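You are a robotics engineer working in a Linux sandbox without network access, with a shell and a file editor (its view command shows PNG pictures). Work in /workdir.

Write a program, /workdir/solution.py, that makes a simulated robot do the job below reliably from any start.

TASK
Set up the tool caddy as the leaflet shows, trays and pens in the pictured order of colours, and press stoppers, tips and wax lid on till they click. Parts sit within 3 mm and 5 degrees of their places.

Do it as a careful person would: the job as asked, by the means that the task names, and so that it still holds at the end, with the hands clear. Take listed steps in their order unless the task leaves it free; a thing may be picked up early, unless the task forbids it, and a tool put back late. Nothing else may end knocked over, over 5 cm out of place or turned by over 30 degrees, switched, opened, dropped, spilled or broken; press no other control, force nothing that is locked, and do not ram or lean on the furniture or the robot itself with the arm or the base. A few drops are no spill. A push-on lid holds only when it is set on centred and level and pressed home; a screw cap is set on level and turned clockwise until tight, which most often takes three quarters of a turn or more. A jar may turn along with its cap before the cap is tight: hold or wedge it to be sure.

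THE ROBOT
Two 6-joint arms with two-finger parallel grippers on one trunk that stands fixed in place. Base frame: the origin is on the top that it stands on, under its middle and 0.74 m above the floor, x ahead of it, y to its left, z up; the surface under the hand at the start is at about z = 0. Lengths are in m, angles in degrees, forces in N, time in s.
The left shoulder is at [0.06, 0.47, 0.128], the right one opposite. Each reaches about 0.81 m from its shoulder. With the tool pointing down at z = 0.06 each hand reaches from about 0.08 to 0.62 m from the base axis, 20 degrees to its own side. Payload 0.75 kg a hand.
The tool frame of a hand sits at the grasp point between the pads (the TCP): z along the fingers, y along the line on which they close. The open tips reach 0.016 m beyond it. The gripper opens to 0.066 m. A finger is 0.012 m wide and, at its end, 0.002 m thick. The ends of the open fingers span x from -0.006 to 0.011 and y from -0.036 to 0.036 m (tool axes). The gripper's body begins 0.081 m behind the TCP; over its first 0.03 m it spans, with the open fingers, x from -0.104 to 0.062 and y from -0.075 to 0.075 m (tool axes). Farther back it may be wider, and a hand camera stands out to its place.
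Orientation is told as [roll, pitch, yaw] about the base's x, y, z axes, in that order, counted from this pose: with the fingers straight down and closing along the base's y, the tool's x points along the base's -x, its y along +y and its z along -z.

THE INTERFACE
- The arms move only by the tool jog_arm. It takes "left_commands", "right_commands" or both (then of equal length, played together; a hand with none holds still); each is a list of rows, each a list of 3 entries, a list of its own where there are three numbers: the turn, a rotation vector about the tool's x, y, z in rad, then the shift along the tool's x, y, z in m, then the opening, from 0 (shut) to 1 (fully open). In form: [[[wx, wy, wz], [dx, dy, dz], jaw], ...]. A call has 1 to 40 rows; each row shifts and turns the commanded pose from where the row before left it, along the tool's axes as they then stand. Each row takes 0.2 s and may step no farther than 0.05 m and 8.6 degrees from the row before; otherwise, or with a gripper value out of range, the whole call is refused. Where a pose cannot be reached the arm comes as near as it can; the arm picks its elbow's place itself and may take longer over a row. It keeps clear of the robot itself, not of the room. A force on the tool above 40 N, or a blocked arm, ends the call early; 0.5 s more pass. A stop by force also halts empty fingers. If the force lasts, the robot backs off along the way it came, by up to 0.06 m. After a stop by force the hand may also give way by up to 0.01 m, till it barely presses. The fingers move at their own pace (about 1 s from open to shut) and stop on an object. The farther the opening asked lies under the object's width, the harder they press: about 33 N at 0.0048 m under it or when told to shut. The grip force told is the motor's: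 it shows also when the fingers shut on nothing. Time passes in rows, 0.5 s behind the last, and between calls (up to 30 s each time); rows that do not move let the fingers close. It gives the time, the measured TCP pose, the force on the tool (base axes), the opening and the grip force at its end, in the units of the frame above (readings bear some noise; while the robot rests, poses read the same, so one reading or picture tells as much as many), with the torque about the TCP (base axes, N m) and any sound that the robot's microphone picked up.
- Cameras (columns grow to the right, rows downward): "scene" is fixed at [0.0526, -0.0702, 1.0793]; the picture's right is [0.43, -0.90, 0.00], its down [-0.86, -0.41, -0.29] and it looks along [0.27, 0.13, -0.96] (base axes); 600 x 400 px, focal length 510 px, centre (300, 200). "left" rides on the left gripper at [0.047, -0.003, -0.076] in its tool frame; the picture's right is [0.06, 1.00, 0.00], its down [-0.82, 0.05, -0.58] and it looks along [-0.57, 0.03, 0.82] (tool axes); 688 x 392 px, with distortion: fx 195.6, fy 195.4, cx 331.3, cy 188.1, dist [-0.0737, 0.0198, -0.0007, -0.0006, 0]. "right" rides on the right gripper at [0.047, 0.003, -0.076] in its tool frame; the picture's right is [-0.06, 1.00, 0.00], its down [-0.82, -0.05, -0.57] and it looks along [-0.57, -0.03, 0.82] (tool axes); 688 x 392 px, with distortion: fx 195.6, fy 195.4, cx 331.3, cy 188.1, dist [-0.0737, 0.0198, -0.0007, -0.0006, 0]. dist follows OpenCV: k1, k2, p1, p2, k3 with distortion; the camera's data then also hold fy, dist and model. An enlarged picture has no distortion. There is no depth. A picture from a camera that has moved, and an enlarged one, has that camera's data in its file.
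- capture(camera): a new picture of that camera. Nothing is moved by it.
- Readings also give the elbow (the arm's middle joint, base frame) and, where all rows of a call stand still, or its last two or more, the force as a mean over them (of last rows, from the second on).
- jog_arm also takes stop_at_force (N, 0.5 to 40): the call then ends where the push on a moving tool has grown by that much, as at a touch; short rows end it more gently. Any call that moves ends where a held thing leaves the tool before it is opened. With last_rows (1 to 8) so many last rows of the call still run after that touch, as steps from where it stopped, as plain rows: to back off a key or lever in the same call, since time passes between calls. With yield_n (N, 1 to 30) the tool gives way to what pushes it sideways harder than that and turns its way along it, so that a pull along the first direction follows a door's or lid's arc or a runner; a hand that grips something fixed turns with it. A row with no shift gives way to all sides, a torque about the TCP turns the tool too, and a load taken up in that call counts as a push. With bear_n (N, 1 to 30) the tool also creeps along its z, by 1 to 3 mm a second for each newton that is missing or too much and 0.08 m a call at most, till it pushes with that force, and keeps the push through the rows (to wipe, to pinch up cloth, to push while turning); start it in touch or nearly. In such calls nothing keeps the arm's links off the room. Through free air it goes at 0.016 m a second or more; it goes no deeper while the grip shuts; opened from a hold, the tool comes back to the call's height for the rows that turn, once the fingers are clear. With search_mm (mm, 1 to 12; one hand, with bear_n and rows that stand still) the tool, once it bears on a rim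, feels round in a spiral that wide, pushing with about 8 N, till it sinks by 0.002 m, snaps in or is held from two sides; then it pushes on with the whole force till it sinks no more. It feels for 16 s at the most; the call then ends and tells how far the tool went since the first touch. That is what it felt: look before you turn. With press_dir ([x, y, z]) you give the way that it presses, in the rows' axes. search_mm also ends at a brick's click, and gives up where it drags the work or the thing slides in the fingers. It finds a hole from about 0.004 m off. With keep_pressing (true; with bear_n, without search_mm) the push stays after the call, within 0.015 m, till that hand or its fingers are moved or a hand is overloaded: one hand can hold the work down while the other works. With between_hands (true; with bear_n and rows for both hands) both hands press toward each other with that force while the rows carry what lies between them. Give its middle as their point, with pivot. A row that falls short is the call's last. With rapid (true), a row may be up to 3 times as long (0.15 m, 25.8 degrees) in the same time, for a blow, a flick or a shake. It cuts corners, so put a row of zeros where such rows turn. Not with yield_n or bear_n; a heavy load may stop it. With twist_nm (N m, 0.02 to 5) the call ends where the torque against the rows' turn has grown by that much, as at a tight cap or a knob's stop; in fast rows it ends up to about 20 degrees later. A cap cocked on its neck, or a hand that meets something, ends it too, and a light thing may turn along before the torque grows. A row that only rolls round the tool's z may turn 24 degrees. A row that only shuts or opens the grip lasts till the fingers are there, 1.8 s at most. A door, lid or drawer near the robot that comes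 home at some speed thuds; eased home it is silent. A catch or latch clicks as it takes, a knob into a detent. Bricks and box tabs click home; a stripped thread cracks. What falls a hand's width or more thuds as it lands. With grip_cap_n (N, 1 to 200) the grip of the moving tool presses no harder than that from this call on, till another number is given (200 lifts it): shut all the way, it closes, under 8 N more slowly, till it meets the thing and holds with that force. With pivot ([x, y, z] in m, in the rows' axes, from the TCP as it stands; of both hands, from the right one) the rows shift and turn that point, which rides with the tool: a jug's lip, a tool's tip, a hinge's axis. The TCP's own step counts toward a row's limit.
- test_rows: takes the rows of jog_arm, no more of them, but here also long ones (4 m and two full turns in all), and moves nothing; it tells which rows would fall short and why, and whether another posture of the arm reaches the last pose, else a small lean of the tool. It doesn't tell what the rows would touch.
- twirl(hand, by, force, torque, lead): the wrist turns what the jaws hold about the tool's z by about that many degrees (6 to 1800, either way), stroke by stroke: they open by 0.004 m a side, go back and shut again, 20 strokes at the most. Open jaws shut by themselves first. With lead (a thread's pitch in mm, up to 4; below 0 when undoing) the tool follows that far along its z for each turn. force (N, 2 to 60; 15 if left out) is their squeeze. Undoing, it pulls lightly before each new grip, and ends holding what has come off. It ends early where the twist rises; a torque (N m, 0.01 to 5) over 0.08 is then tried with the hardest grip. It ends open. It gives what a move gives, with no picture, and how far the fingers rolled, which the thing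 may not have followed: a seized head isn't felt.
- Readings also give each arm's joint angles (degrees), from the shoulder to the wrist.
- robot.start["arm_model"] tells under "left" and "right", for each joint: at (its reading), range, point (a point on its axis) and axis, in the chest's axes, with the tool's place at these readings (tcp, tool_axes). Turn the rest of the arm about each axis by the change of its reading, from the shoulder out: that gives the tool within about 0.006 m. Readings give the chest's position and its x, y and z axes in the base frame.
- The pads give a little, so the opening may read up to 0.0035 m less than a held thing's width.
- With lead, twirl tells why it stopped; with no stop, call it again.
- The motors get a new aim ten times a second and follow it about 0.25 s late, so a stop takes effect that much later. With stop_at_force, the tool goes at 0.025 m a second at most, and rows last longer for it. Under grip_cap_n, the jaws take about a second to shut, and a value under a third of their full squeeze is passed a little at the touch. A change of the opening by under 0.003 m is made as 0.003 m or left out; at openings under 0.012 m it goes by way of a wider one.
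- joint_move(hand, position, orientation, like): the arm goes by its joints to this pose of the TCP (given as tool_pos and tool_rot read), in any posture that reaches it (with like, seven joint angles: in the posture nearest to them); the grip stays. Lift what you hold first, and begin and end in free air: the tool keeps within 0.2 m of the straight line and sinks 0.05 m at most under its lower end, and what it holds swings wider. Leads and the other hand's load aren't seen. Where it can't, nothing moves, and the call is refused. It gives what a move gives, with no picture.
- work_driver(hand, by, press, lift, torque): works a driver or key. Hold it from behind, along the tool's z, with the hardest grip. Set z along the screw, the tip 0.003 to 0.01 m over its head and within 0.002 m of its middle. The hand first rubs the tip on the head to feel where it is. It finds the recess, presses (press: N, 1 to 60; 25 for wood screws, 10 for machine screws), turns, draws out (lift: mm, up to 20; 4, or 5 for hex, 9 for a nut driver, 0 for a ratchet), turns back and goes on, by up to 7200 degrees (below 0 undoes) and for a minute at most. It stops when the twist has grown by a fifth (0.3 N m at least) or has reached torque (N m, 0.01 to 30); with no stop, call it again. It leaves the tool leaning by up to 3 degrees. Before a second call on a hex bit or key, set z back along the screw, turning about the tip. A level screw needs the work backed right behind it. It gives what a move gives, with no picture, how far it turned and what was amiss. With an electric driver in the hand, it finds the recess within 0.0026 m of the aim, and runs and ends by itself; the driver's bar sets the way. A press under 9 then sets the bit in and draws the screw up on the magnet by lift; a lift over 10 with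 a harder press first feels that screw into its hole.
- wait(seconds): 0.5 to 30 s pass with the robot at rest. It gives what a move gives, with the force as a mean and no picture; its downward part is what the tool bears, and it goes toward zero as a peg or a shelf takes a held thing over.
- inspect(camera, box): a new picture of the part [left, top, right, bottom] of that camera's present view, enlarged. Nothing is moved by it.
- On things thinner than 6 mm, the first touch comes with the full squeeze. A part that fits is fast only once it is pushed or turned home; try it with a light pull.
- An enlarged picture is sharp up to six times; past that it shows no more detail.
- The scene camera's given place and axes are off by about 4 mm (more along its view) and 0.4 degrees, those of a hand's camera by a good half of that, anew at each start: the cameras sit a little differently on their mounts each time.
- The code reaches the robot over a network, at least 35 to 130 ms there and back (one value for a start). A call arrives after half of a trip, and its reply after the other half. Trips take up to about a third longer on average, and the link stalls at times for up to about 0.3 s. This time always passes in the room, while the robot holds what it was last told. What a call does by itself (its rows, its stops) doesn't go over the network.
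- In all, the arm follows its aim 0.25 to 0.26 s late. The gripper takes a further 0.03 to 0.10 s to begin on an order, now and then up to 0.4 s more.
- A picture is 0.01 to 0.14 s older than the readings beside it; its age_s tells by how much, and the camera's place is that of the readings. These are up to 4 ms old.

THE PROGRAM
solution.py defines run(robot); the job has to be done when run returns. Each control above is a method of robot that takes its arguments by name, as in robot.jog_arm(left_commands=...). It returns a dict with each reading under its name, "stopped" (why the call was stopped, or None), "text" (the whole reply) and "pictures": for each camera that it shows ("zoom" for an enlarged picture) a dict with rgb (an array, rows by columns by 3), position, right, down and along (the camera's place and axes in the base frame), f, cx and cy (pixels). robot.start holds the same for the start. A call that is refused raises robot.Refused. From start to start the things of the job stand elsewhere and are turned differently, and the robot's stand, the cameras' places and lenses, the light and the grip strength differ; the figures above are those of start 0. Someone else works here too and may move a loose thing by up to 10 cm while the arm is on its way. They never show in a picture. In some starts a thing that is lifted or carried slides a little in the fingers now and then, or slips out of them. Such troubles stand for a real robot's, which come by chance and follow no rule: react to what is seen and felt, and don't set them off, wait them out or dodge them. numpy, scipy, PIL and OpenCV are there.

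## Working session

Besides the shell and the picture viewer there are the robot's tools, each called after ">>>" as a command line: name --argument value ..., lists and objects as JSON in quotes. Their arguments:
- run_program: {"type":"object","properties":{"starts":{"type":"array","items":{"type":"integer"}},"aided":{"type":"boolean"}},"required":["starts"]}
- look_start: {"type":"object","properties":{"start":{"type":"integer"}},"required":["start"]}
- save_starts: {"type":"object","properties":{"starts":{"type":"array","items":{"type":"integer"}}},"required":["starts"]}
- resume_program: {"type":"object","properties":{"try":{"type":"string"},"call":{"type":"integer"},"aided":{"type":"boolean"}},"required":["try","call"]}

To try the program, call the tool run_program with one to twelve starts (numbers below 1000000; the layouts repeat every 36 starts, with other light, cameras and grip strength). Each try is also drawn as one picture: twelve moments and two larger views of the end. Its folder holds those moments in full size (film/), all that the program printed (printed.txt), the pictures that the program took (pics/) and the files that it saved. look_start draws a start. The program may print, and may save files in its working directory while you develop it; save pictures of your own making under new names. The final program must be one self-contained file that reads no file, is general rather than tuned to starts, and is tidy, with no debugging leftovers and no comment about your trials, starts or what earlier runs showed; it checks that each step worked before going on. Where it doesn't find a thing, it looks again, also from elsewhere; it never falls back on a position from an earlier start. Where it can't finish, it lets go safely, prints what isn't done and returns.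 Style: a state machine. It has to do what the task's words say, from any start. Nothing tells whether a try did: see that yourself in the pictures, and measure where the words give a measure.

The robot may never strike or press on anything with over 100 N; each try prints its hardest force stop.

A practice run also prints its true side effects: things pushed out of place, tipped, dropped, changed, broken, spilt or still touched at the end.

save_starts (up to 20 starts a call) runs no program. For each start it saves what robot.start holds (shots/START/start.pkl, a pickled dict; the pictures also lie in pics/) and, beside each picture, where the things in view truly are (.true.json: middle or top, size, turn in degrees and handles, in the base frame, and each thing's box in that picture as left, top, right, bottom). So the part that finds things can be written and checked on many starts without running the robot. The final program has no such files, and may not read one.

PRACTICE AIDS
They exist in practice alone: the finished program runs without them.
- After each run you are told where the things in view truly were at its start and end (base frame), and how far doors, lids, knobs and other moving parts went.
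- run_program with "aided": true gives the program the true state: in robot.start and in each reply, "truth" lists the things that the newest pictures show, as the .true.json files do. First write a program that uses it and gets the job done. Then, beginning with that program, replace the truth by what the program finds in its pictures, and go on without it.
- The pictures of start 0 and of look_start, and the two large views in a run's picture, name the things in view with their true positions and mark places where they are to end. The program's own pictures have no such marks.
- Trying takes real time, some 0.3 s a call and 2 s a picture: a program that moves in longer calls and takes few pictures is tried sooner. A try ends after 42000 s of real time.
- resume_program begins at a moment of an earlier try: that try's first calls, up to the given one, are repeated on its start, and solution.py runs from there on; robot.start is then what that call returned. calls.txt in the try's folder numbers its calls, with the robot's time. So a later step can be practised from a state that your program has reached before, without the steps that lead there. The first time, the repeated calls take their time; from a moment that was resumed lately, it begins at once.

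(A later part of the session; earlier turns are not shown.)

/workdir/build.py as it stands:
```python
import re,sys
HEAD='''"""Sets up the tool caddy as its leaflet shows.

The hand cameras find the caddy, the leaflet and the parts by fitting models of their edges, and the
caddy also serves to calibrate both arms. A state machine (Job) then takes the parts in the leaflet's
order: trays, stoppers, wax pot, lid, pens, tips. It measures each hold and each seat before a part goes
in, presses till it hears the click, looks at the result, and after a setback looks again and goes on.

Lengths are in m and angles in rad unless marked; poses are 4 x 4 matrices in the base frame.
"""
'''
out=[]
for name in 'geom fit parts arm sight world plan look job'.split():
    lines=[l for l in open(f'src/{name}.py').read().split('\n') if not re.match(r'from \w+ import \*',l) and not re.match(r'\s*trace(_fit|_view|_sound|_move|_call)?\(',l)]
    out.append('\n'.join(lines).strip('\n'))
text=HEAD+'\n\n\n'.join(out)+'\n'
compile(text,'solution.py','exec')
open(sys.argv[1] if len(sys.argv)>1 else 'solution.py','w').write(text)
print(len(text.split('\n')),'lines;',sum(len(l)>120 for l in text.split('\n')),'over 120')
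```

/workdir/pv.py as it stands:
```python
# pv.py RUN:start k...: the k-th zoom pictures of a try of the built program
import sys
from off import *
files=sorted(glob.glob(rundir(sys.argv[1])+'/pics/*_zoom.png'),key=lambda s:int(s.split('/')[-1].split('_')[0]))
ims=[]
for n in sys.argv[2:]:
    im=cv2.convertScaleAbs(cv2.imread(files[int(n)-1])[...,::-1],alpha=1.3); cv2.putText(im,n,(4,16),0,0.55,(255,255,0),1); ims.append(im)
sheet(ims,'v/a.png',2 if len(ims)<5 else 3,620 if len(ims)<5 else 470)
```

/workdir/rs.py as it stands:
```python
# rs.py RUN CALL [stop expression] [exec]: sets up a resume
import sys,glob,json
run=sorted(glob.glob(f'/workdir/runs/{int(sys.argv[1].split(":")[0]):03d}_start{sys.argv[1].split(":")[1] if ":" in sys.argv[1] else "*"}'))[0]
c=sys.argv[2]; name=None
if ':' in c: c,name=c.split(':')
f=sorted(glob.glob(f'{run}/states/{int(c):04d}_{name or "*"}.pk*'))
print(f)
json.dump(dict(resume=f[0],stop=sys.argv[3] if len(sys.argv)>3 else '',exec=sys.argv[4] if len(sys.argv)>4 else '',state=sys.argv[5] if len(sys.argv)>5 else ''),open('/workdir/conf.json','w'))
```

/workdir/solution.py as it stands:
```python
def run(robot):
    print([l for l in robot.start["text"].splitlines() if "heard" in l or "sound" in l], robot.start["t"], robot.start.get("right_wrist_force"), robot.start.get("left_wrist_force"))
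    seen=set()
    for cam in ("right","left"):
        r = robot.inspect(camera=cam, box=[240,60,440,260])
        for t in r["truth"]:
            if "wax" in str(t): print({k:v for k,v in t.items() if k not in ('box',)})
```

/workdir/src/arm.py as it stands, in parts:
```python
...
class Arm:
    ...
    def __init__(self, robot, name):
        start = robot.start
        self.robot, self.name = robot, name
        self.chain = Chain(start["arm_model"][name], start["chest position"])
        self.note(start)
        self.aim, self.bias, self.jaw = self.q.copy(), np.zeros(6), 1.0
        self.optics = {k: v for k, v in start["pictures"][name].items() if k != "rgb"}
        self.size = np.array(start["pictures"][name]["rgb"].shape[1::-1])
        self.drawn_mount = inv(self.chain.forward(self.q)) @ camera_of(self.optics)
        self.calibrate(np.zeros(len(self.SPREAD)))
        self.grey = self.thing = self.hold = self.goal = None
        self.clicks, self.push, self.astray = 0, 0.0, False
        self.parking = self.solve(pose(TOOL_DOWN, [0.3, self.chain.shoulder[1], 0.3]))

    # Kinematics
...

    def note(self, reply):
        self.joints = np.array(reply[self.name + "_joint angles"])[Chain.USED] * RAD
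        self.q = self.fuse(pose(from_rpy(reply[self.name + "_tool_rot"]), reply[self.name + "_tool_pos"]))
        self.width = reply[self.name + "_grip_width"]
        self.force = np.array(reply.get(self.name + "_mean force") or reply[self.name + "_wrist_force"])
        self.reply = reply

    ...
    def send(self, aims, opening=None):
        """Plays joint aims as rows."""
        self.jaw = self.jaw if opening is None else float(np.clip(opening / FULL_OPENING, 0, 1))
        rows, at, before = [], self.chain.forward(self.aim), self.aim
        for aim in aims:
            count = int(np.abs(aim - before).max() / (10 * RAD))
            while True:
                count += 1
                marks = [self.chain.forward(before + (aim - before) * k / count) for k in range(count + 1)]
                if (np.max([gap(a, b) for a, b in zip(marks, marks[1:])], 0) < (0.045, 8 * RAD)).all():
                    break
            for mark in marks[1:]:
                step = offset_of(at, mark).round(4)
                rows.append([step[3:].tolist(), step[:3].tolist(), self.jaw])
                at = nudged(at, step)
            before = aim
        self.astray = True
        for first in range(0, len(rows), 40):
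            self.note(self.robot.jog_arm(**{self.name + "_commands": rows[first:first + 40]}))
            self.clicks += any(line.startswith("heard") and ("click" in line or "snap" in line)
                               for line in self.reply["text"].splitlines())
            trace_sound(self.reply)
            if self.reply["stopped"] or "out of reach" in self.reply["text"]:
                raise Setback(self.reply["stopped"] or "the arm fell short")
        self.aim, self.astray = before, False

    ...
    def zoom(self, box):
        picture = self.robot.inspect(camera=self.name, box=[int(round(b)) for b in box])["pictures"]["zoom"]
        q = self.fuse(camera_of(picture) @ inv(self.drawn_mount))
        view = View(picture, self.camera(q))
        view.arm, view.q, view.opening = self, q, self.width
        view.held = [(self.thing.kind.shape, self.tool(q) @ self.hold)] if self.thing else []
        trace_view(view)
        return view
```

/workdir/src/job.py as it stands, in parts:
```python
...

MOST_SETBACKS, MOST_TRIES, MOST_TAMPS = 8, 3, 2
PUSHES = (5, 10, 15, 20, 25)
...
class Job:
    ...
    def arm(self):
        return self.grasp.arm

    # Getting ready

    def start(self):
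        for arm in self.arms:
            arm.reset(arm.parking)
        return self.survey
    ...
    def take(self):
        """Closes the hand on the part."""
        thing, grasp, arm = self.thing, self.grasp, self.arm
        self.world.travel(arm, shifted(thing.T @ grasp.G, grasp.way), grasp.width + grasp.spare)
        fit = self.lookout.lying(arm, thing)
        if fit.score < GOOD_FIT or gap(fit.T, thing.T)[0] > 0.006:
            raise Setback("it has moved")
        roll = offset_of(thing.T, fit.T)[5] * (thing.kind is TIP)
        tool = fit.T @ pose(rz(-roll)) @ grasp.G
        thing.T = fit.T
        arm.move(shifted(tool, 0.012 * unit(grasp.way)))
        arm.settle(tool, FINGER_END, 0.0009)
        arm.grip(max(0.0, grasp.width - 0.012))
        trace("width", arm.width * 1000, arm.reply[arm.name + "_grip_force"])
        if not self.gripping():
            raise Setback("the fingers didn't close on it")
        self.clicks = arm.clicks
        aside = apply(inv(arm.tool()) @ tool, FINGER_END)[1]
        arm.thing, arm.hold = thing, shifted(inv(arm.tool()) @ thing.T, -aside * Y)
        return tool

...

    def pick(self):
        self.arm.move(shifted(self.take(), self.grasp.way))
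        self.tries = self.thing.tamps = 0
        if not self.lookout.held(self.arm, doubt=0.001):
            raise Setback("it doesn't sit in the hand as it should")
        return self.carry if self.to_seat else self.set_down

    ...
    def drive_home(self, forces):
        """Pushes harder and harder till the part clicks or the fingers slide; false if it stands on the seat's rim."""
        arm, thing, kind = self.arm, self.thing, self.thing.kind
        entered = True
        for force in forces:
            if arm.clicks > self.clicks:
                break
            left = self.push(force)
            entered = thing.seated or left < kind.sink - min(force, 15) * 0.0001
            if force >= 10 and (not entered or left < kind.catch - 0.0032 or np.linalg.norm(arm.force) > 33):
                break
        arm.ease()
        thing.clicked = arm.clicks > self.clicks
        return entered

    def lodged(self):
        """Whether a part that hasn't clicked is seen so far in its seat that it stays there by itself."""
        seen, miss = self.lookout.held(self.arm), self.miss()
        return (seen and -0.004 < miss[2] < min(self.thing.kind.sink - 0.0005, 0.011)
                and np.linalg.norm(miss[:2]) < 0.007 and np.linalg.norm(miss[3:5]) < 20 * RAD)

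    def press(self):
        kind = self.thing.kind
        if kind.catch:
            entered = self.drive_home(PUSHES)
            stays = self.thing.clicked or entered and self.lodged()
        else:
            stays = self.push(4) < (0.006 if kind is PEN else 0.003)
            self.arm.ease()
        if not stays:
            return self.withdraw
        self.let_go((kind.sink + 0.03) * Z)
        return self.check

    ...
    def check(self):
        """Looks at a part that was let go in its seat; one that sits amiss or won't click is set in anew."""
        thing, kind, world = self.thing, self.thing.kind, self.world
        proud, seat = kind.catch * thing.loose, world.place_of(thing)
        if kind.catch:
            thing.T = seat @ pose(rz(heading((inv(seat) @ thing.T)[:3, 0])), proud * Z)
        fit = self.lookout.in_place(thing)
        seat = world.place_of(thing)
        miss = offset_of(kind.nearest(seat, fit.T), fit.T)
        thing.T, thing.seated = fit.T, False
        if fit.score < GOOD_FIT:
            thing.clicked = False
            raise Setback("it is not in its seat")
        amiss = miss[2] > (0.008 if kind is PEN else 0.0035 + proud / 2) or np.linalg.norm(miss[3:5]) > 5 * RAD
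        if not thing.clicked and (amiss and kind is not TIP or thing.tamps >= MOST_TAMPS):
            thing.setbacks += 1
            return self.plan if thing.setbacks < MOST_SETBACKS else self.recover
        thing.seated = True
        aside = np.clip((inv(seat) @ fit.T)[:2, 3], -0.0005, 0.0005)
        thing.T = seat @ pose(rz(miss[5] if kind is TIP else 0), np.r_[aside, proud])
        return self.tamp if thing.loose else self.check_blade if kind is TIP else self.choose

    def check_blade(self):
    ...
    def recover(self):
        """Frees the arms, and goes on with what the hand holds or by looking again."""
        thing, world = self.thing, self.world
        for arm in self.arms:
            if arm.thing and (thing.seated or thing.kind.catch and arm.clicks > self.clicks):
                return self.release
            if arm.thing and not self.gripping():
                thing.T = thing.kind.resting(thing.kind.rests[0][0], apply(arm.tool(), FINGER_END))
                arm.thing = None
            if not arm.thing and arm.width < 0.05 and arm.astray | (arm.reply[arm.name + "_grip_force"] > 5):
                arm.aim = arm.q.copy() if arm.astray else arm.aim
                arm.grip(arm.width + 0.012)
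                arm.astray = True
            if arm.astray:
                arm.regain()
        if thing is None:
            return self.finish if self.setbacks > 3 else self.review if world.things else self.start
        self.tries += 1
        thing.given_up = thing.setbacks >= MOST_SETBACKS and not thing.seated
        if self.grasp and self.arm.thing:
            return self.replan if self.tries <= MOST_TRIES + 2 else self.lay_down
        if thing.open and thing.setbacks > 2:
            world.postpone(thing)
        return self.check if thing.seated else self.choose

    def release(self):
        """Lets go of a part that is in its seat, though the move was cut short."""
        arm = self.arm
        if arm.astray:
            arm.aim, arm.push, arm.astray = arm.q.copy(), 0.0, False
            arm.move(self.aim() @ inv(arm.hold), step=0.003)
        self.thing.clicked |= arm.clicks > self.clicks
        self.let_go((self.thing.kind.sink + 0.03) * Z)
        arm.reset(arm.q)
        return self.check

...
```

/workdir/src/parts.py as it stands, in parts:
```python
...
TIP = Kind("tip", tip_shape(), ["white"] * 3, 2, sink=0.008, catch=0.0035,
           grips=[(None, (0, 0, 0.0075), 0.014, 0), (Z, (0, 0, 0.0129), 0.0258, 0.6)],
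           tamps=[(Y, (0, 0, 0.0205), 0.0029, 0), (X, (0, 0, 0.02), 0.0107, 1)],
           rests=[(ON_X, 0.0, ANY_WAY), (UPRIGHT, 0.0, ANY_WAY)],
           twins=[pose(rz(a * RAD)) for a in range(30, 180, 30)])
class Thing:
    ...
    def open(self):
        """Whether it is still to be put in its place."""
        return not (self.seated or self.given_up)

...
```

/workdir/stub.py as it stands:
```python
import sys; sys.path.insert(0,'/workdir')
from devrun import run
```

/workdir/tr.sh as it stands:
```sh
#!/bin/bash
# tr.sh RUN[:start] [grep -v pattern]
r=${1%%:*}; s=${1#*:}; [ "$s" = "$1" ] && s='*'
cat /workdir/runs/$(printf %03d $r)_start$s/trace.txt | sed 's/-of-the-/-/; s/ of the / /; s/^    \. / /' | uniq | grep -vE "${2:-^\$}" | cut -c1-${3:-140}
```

```bash
cd /workdir && cp -r src src_bak4 && cat > e1.py <<'E'
def sub(path, old, new):
    s = open(path).read(); assert s.count(old) == 1, (path, old, s.count(old)); open(path, 'w').write(s.replace(old, new))
A, J = 'src/arm.py', 'src/job.py'
sub(A, '''        self.note(start)
''', '''        self.clicks, self.push, self.astray = 0, 0.0, False
        self.note(start)
''')
sub(A, '''        self.grey = self.thing = self.hold = self.goal = None
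        self.clicks, self.push, self.astray = 0, 0.0, False
''', '''        self.grey = self.thing = self.hold = self.goal = None
''')
sub(A, '''    def note(self, reply):
''', '''    def listen(self, reply):
        self.clicks += any(line.startswith("heard") and ("click" in line or "snap" in line)
                           for line in reply.get("text", "").splitlines())

    def note(self, reply):
        self.listen(reply)
''')
sub(A, '''            self.clicks += any(line.startswith("heard") and ("click" in line or "snap" in line)
                               for line in self.reply["text"].splitlines())
''', '')
sub(A, '''        picture = self.robot.inspect(camera=self.name, box=[int(round(b)) for b in box])["pictures"]["zoom"]
''', '''        reply = self.robot.inspect(camera=self.name, box=[int(round(b)) for b in box])
        self.listen(reply)
        picture = reply["pictures"]["zoom"]
''')
sub(J, 'MOST_TAMPS = 8, 3, 2', 'MOST_TAMPS = 8, 3, 3')
sub(J, '''        return self.grasp.arm

''', '''        return self.grasp.arm

    def clicked(self):
        """Whether the part has clicked since it was picked up; it may do so only as the fingers let go."""
        return self.thing.kind.catch > 0 and sum(arm.clicks for arm in self.arms) > self.clicks

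''')
sub(J, '''        self.clicks = arm.clicks
''', '')
sub(J, '''    def pick(self):
''', '''    def pick(self):
        self.clicks = sum(arm.clicks for arm in self.arms)
''')
sub(J, '''            if arm.clicks > self.clicks:
                break''', '''            if self.clicked():
                break''')
sub(J, '''        thing.clicked = arm.clicks > self.clicks
''', '')
sub(J, 'stays = self.thing.clicked or entered and self.lodged()', 'stays = self.clicked() or entered and self.lodged()')
sub(J, 'thing.seated or thing.kind.catch and arm.clicks > self.clicks', 'thing.seated or self.clicked()')
sub(J, '''        self.thing.clicked |= arm.clicks > self.clicks
''', '')
sub(J, "one that sits amiss or won't click is set in anew", "one that sits amiss is set in anew")
sub(J, '''        thing, kind, world = self.thing, self.thing.kind, self.world
        proud, seat''', '''        thing, kind, world = self.thing, self.thing.kind, self.world
        thing.clicked = self.clicked()
        proud, seat''')
sub(J, 'if not thing.clicked and (amiss and kind is not TIP or thing.tamps >= MOST_TAMPS):',
    'if amiss and not thing.clicked and (kind is not TIP or thing.tamps >= MOST_TAMPS):')
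sub(J, '''        return self.tamp if thing.loose else self.check_blade if kind is TIP else self.choose
''', '''        if thing.loose and thing.tamps < MOST_TAMPS:
            return self.tamp
        return self.check_blade if kind is TIP else self.choose
''')
E
python e1.py && grep -n "clicked\|\.loose" src/*.py && python build.py && python names.py solution.py | grep -v "unused local"; awk '$2>120 && $2<300 && $4=="inspect" {printf "%s@%s ", $1,$2}' runs/066_start4726/calls.txt; echo; grep inspect runs/066_start4726/calls.txt | awk '$2<=120' | wc -l
```

```text
src/job.py:26:    def clicked(self):
src/job.py:27:        """Whether the part has clicked since it was picked up; it may do so only as the fingers let go."""
src/job.py:230:            if self.clicked():
src/job.py:240:        """Whether a part that hasn't clicked is seen so far in its seat that it stays there by itself."""
src/job.py:249:            stays = self.clicked() or entered and self.lodged()
src/job.py:295:        thing.clicked = self.clicked()
src/job.py:296:        proud, seat = kind.catch * thing.loose, world.place_of(thing)
src/job.py:304:            thing.clicked = False
src/job.py:307:        if amiss and not thing.clicked and (kind is not TIP or thing.tamps >= MOST_TAMPS):
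src/job.py:313:        if thing.loose and thing.tamps < MOST_TAMPS:
src/job.py:339:                thing.seated = thing.clicked = False
src/job.py:357:            if arm.thing and (thing.seated or self.clicked()):
src/job.py:426:        left = [t.name for t in self.world.things if not t.seated or t.loose or abs(t.askew) > 5 * RAD]
src/parts.py:163:        self.seated = self.clicked = self.given_up = False
src/parts.py:175:        return self.kind.catch > 0 and not self.clicked
2611 lines; 0 over 120
undefined set()
unused {'run'}
stored only set()
69@122.9 71@129.1 73@133.4 76@142.7 78@145.5 80@178.5 82@184.5 91@195.3 93@200.8 94@200.9 95@201.0 107@215.5 109@217.6 110@217.6 111@217.7 122@230.8 124@232.9 125@233.0 126@233.1 135@243.6 137@245.6 138@245.7 139@245.8 148@256.5 150@258.5 152@262.7 158@273.1 160@275.6 162@282.0 167@287.3 169@290.4 170@290.5 171@290.6 
39
```

```bash
cd /workdir && python pv.py 65:4467 58 59 60 61 62 63 && cp v/a.png v/b.png && python pv.py 66:4726 46 48 50 51 55 59 62 63 64
```

```text
(no output)
```

View /workdir/v/a.png

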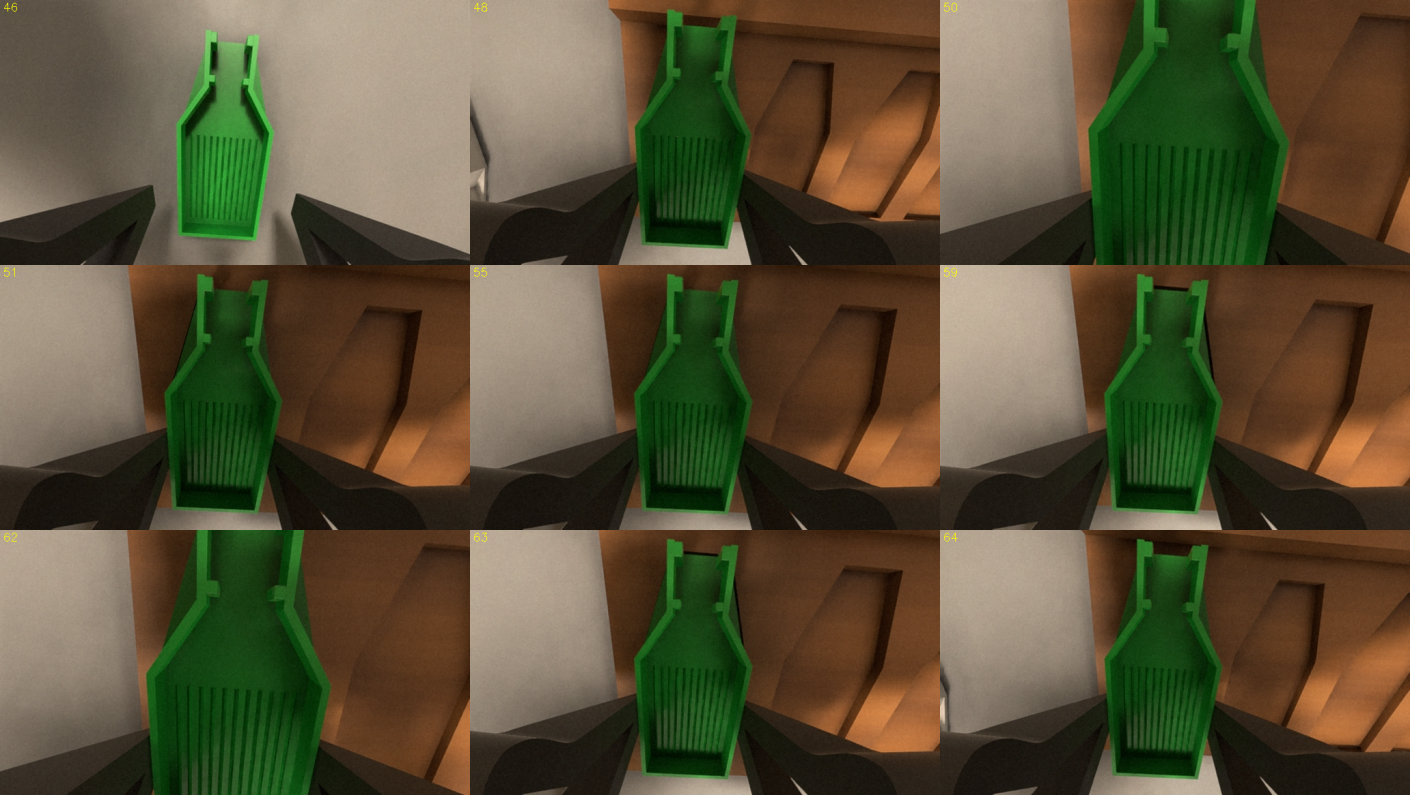

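View /workdir/v/b.png

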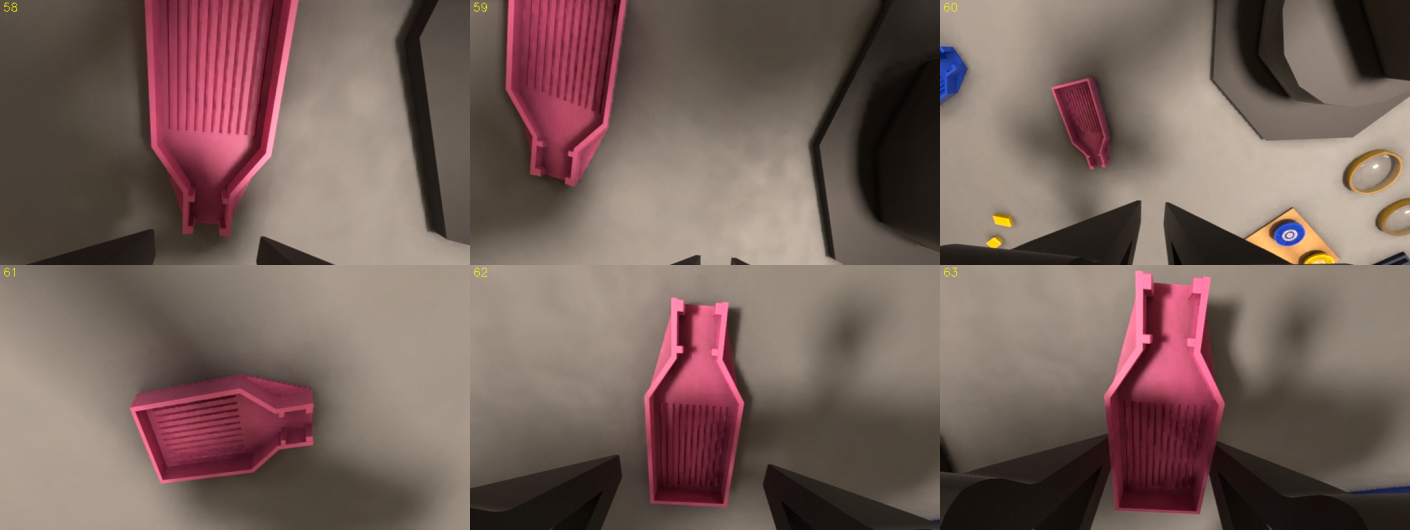

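```bash
cd /workdir && python build.py && cp solution.py built_069.py && diff built_065.py solution.py
```

```text
2611 lines; 0 over 120
749a750
>         self.clicks, self.push, self.astray = 0, 0.0, False
757d757
<         self.clicks, self.push, self.astray = 0, 0.0, False
821a822,825
>     def listen(self, reply):
>         self.clicks += any(line.startswith("heard") and ("click" in line or "snap" in line)
>                            for line in reply.get("text", "").splitlines())
> 
822a827
>         self.listen(reply)
865,866d869
<             self.clicks += any(line.startswith("heard") and ("click" in line or "snap" in line)
<                                for line in self.reply["text"].splitlines())
951c954,956
<         picture = self.robot.inspect(camera=self.name, box=[int(round(b)) for b in box])["pictures"]["zoom"]
---
>         reply = self.robot.inspect(camera=self.name, box=[int(round(b)) for b in box])
>         self.listen(reply)
>         picture = reply["pictures"]["zoom"]
2175c2180
< MOST_SETBACKS, MOST_TRIES, MOST_TAMPS = 8, 3, 2
---
> MOST_SETBACKS, MOST_TRIES, MOST_TAMPS = 8, 3, 3
2195a2201,2204
>     def clicked(self):
>         """Whether the part has clicked since it was picked up; it may do so only as the fingers let go."""
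>         return self.thing.kind.catch > 0 and sum(arm.clicks for arm in self.arms) > self.clicks
> 
2287d2295
<         self.clicks = arm.clicks
2298a2307
>         self.clicks = sum(arm.clicks for arm in self.arms)
2391c2400
<             if arm.clicks > self.clicks:
---
>             if self.clicked():
2398d2406
<         thing.clicked = arm.clicks > self.clicks
2411c2419
<             stays = self.thing.clicked or entered and self.lodged()
---
>             stays = self.clicked() or entered and self.lodged()
2455c2463
<         """Looks at a part that was let go in its seat; one that sits amiss or won't click is set in anew."""
---
>         """Looks at a part that was let go in its seat; one that sits amiss is set in anew."""
2456a2465
>         thing.clicked = self.clicked()
2468c2477
<         if not thing.clicked and (amiss and kind is not TIP or thing.tamps >= MOST_TAMPS):
---
>         if amiss and not thing.clicked and (kind is not TIP or thing.tamps >= MOST_TAMPS):
2474c2483,2485
<         return self.tamp if thing.loose else self.check_blade if kind is TIP else self.choose
---
>         if thing.loose and thing.tamps < MOST_TAMPS:
>             return self.tamp
>         return self.check_blade if kind is TIP else self.choose
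2515c2526
<             if arm.thing and (thing.seated or thing.kind.catch and arm.clicks > self.clicks):
---
>             if arm.thing and (thing.seated or self.clicked()):
2542d2552
<         self.thing.clicked |= arm.clicks > self.clicks
```

>>> run_program --starts '[4874,3801]'

```text
start 4874: the program ran to its end; ended at 1059 s after 664 calls; force stops 0; side effects: none; picture: runs/069_start4874/film.png
truly, at the start (base frame, m): tool caddy middle [0.28, 0.03, 0.017], turned -90.0 degrees; spouted tray middle [0.446, 0.479, 0.009], turned 100.0 degrees; spouted tray middle [0.419, 0.348, 0.009], turned -31.0 degrees; spouted tray middle [0.269, 0.468, 0.009], turned -99.0 degrees; spouted tray middle [0.203, 0.231, 0.009], turned -64.0 degrees; resin pen middle [0.257, -0.319, 0.019], turned -90.0 degrees; resin pen middle [0.257, -0.221, 0.019], turned -90.0 degrees; resin pen middle [0.257, -0.271, 0.019], turned -90.0 degrees; wax pot middle [0.084, 0.011, 0.011], turned -96.0 degrees; spout stopper middle [0.4, 0.187, 0.005], turned -7.0 degrees; spout stopper middle [0.282, 0.389, 0.005], turned 46.0 degrees; spout stopper middle [0.31, 0.202, 0.005], turned -162.0 degrees; spout stopper middle [0.391, -0.007, 0.005], turned 106.0 degrees; placer tip middle [0.286, -0.156, 0.007], turned -152.0 degrees; placer tip middle [0.285, -0.402, 0.007], turned -110.0 degrees; placer tip middle [0.085, -0.24, 0.007], turned 62.0 degrees
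truly, at the end (base frame, m): tool caddy middle [0.28, 0.03, 0.017], turned -90.0 degrees; spouted tray middle [0.254, 0.126, 0.021], turned -90.0 degrees; spouted tray middle [0.255, 0.062, 0.021], turned -90.0 degrees; spouted tray middle [0.255, -0.002, 0.021], turned -90.0 degrees; spouted tray middle [0.255, -0.066, 0.021], turned -90.0 degrees; resin pen middle [0.338, 0.126, 0.068], turned -165.0 degrees; resin pen middle [0.338, 0.067, 0.068], turned -139.0 degrees; resin pen middle [0.338, 0.006, 0.068], turned 68.0 degrees; wax pot middle [0.338, -0.065, 0.023], turned 25.0 degrees; spout stopper middle [0.292, 0.062, 0.029], turned 90.0 degrees; spout stopper middle [0.292, -0.002, 0.029], turned 90.0 degrees; spout stopper middle [0.292, -0.066, 0.029], turned 90.0 degrees; spout stopper middle [0.291, 0.126, 0.029], turned 90.0 degrees; placer tip middle [0.338, 0.006, 0.129], turned -92.0 degrees; placer tip middle [0.338, 0.126, 0.129], turned -90.0 degrees; placer tip middle [0.338, 0.067, 0.129], turned 92.0 degrees
The caddy is set up.

start 3801: the program ran to its end; ended at 882 s after 564 calls; force stops 0; side effects: none; picture: runs/069_start3801/film.png
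truly, at the start (base frame, m): tool caddy middle [0.234, -0.029, 0.017], turned -89.0 degrees; spouted tray middle [0.236, 0.231, 0.009], turned -101.0 degrees; spouted tray middle [0.389, 0.176, 0.009], turned 72.0 degrees; spouted tray middle [0.285, 0.347, 0.009], turned -55.0 degrees; spouted tray middle [0.082, 0.153, 0.009], turned -175.0 degrees; resin pen middle [0.287, -0.411, 0.019], turned -96.0 degrees; resin pen middle [0.298, -0.314, 0.019], turned -96.0 degrees; resin pen middle [0.292, -0.363, 0.019], turned -96.0 degrees; wax pot middle [0.369, -0.172, 0.011], turned -140.0 degrees; spout stopper middle [0.37, 0.338, 0.005], turned 74.0 degrees; spout stopper middle [0.392, 0.285, 0.005], turned -36.0 degrees; spout stopper middle [0.541, 0.334, 0.005], turned -60.0 degrees; spout stopper middle [0.507, 0.252, 0.005], turned -87.0 degrees; placer tip middle [0.306, -0.208, 0.007], turned 156.0 degrees; placer tip middle [0.399, -0.314, 0.007], turned 131.0 degrees; placer tip middle [0.157, -0.238, 0.007], turned 105.0 degrees
truly, at the end (base frame, m): tool caddy middle [0.234, -0.029, 0.017], turned -89.0 degrees; spouted tray middle [0.206, 0.067, 0.021], turned -89.0 degrees; spouted tray middle [0.208, 0.002, 0.021], turned -89.0 degrees; spouted tray middle [0.209, -0.061, 0.021], turned -89.0 degrees; spouted tray middle [0.21, -0.125, 0.021], turned -89.0 degrees; resin pen middle [0.289, 0.069, 0.068], turned -140.0 degrees; resin pen middle [0.291, 0.008, 0.068], turned -112.0 degrees; resin pen middle [0.292, -0.052, 0.068], turned 54.0 degrees; wax pot middle [0.294, -0.123, 0.023], turned -69.0 degrees; spout stopper middle [0.247, -0.124, 0.029], turned -89.0 degrees; spout stopper middle [0.246, -0.061, 0.029], turned 91.0 degrees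; spout stopper middle [0.243, 0.067, 0.029], turned -89.0 degrees; spout stopper middle [0.245, 0.003, 0.029], turned -88.0 degrees; placer tip middle [0.291, 0.009, 0.129], turned -90.0 degrees; placer tip middle [0.292, -0.052, 0.129], turned -88.0 degrees; placer tip middle [0.289, 0.069, 0.129], turned -89.0 degrees
The caddy is set up.
```

```bash
cd /workdir && cp stub.py solution.py && python rs.py 58:3320 371:insert "state.__name__=='locate'" "
job.clicks=sum(a.clicks for a in job.arms)
A=type(job.arms[0]); listen,grip,late=A.listen,A.grip,[]
A.listen=lambda s,r,late=late: late.append(r)
def opened(s,o,listen=listen,grip=grip,late=late):
    grip(s,o)
    while late: listen(s,late.pop())
A.grip=opened
"
```

```text
['/workdir/runs/058_start3320/states/0371_insert.pkl']
```

>>> resume_program --try "058_start3320" --call 371

```text
start 3320: the program ran to its end; ended at 650 s after 18 calls; force stops 0; side effects: none; picture: runs/070_start3320/film.png
truly, at the start (base frame, m): tool caddy middle [0.28, 0.03, 0.017], turned -90.0 degrees; spouted tray middle [0.127, 0.306, 0.009], turned -104.0 degrees; spouted tray middle [0.331, 0.3, 0.009], turned -123.0 degrees; spouted tray middle [0.29, 0.406, 0.009], turned -92.0 degrees; spouted tray middle [0.109, 0.047, 0.009], turned -151.0 degrees; resin pen middle [0.226, -0.301, 0.019], turned -100.0 degrees; resin pen middle [0.243, -0.205, 0.019], turned -100.0 degrees; resin pen middle [0.234, -0.254, 0.019], turned -100.0 degrees; spout stopper middle [0.4, 0.09, 0.005], turned -26.0 degrees; spout stopper middle [0.467, 0.394, 0.005], turned 124.0 degrees; spout stopper middle [0.395, 0.384, 0.005], turned -96.0 degrees; spout stopper middle [0.428, 0.299, 0.005], turned -149.0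 degrees; placer tip middle [0.415, 0.022, 0.007], turned -117.0 degrees; placer tip middle [0.398, -0.349, 0.007], turned -138.0 degrees; placer tip middle [0.41, -0.229, 0.007], turned -101.0 degrees; wax pot lid middle [0.153, -0.051, 0.006], turned -32.0 degrees
truly, at the end (base frame, m): tool caddy middle [0.28, 0.03, 0.017], turned -90.0 degrees; spouted tray middle [0.254, 0.125, 0.021], turned -90.0 degrees; spouted tray middle [0.255, 0.061, 0.021], turned -90.0 degrees; spouted tray middle [0.255, -0.003, 0.021], turned -90.0 degrees; spouted tray middle [0.255, -0.067, 0.021], turned -90.0 degrees; resin pen middle [0.226, -0.301, 0.019], turned -100.0 degrees; resin pen middle [0.243, -0.205, 0.019], turned -100.0 degrees; resin pen middle [0.234, -0.254, 0.019], turned -100.0 degrees; wax pot middle [0.339, -0.065, 0.023], turned 138.0 degrees; spout stopper middle [0.292, 0.061, 0.029], turned 90.0 degrees; spout stopper middle [0.292, -0.067, 0.029], turned 90.0 degrees; spout stopper middle [0.292, -0.003, 0.029], turned 90.0 degrees; spout stopper middle [0.291, 0.125, 0.029], turned 90.0 degrees; placer tip middle [0.415, 0.022, 0.007], turned -117.0 degrees; placer tip middle [0.398, -0.349, 0.007], turned -138.0 degrees; placer tip middle [0.41, -0.229, 0.007], turned -101.0 degrees
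Not done: purple pen, orange pen, teal pen, tip of the purple pen, tip of the orange pen, tip of the teal pen
```

```bash
cd /workdir && ./tr.sh 70 "move|settle" 130; echo '{"halt":"sum(t.setbacks for t in job.world.things)+job.setbacks>7"}' > conf.json; python build.py && cmp solution.py built_069.py && echo "built file in place"
```

```text
[371 t=627 cpu=0] insert lid wax pot
 miss [0.1 0.1 5.0] [0.0 -0.1 -0.1] force [1.2 2.4 6.1]
 miss [0.4 -0.2 2.9] [0.1 -0.1 -0.1] force [-2.0 -1.4 3.5]
[378 t=636 cpu=0] press 
 miss [0.4 -0.2 2.9] [0.1 -0.1 -0.1] force [-2.0 -1.4 3.5]
 miss [-0.3 0.5 2.2] [0.2 0.3 0.0] force [2.6 4.5 12.9]
 miss [-0.2 0.3 2.2] [0.1 0.2 0.0] force [-3.2 -4.8 9.7]
 miss [-0.2 0.2 1.9] [0.1 0.0 0.1] force [-1.9 -3.5 13.8]
 >> heard: snap
 miss [-0.2 -0.2 0.4] [0.0 0.2 -0.2] force [3.4 4.7 21.4]
 miss [0.2 -0.1 -0.8] [-0.1 0.1 -0.2] force [-3.3 -4.8 19.6]
 fit 115_held-lid-wax-pot 0.96 [-0.0 0.1 1.6][0.2 -0.2 0.0]
 miss [0.2 -0.0 1.3] [0.2 0.1 -0.1] force [-2.5 -3.9 2.1]
[387 t=648 cpu=0] check lid wax pot
 fit 116_caddy 0.88 [0.0 0.5 0.4][0.3 -0.1 -0.1]
 fit 116_seated-lid-wax-pot 0.98 [0.2 -0.1 1.8][-0.0 -0.1 -0.1]
[389 t=650 cpu=1] choose 
[389 t=650 cpu=1] locate tip teal pen
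2611 lines; 0 over 120
built file in place
```

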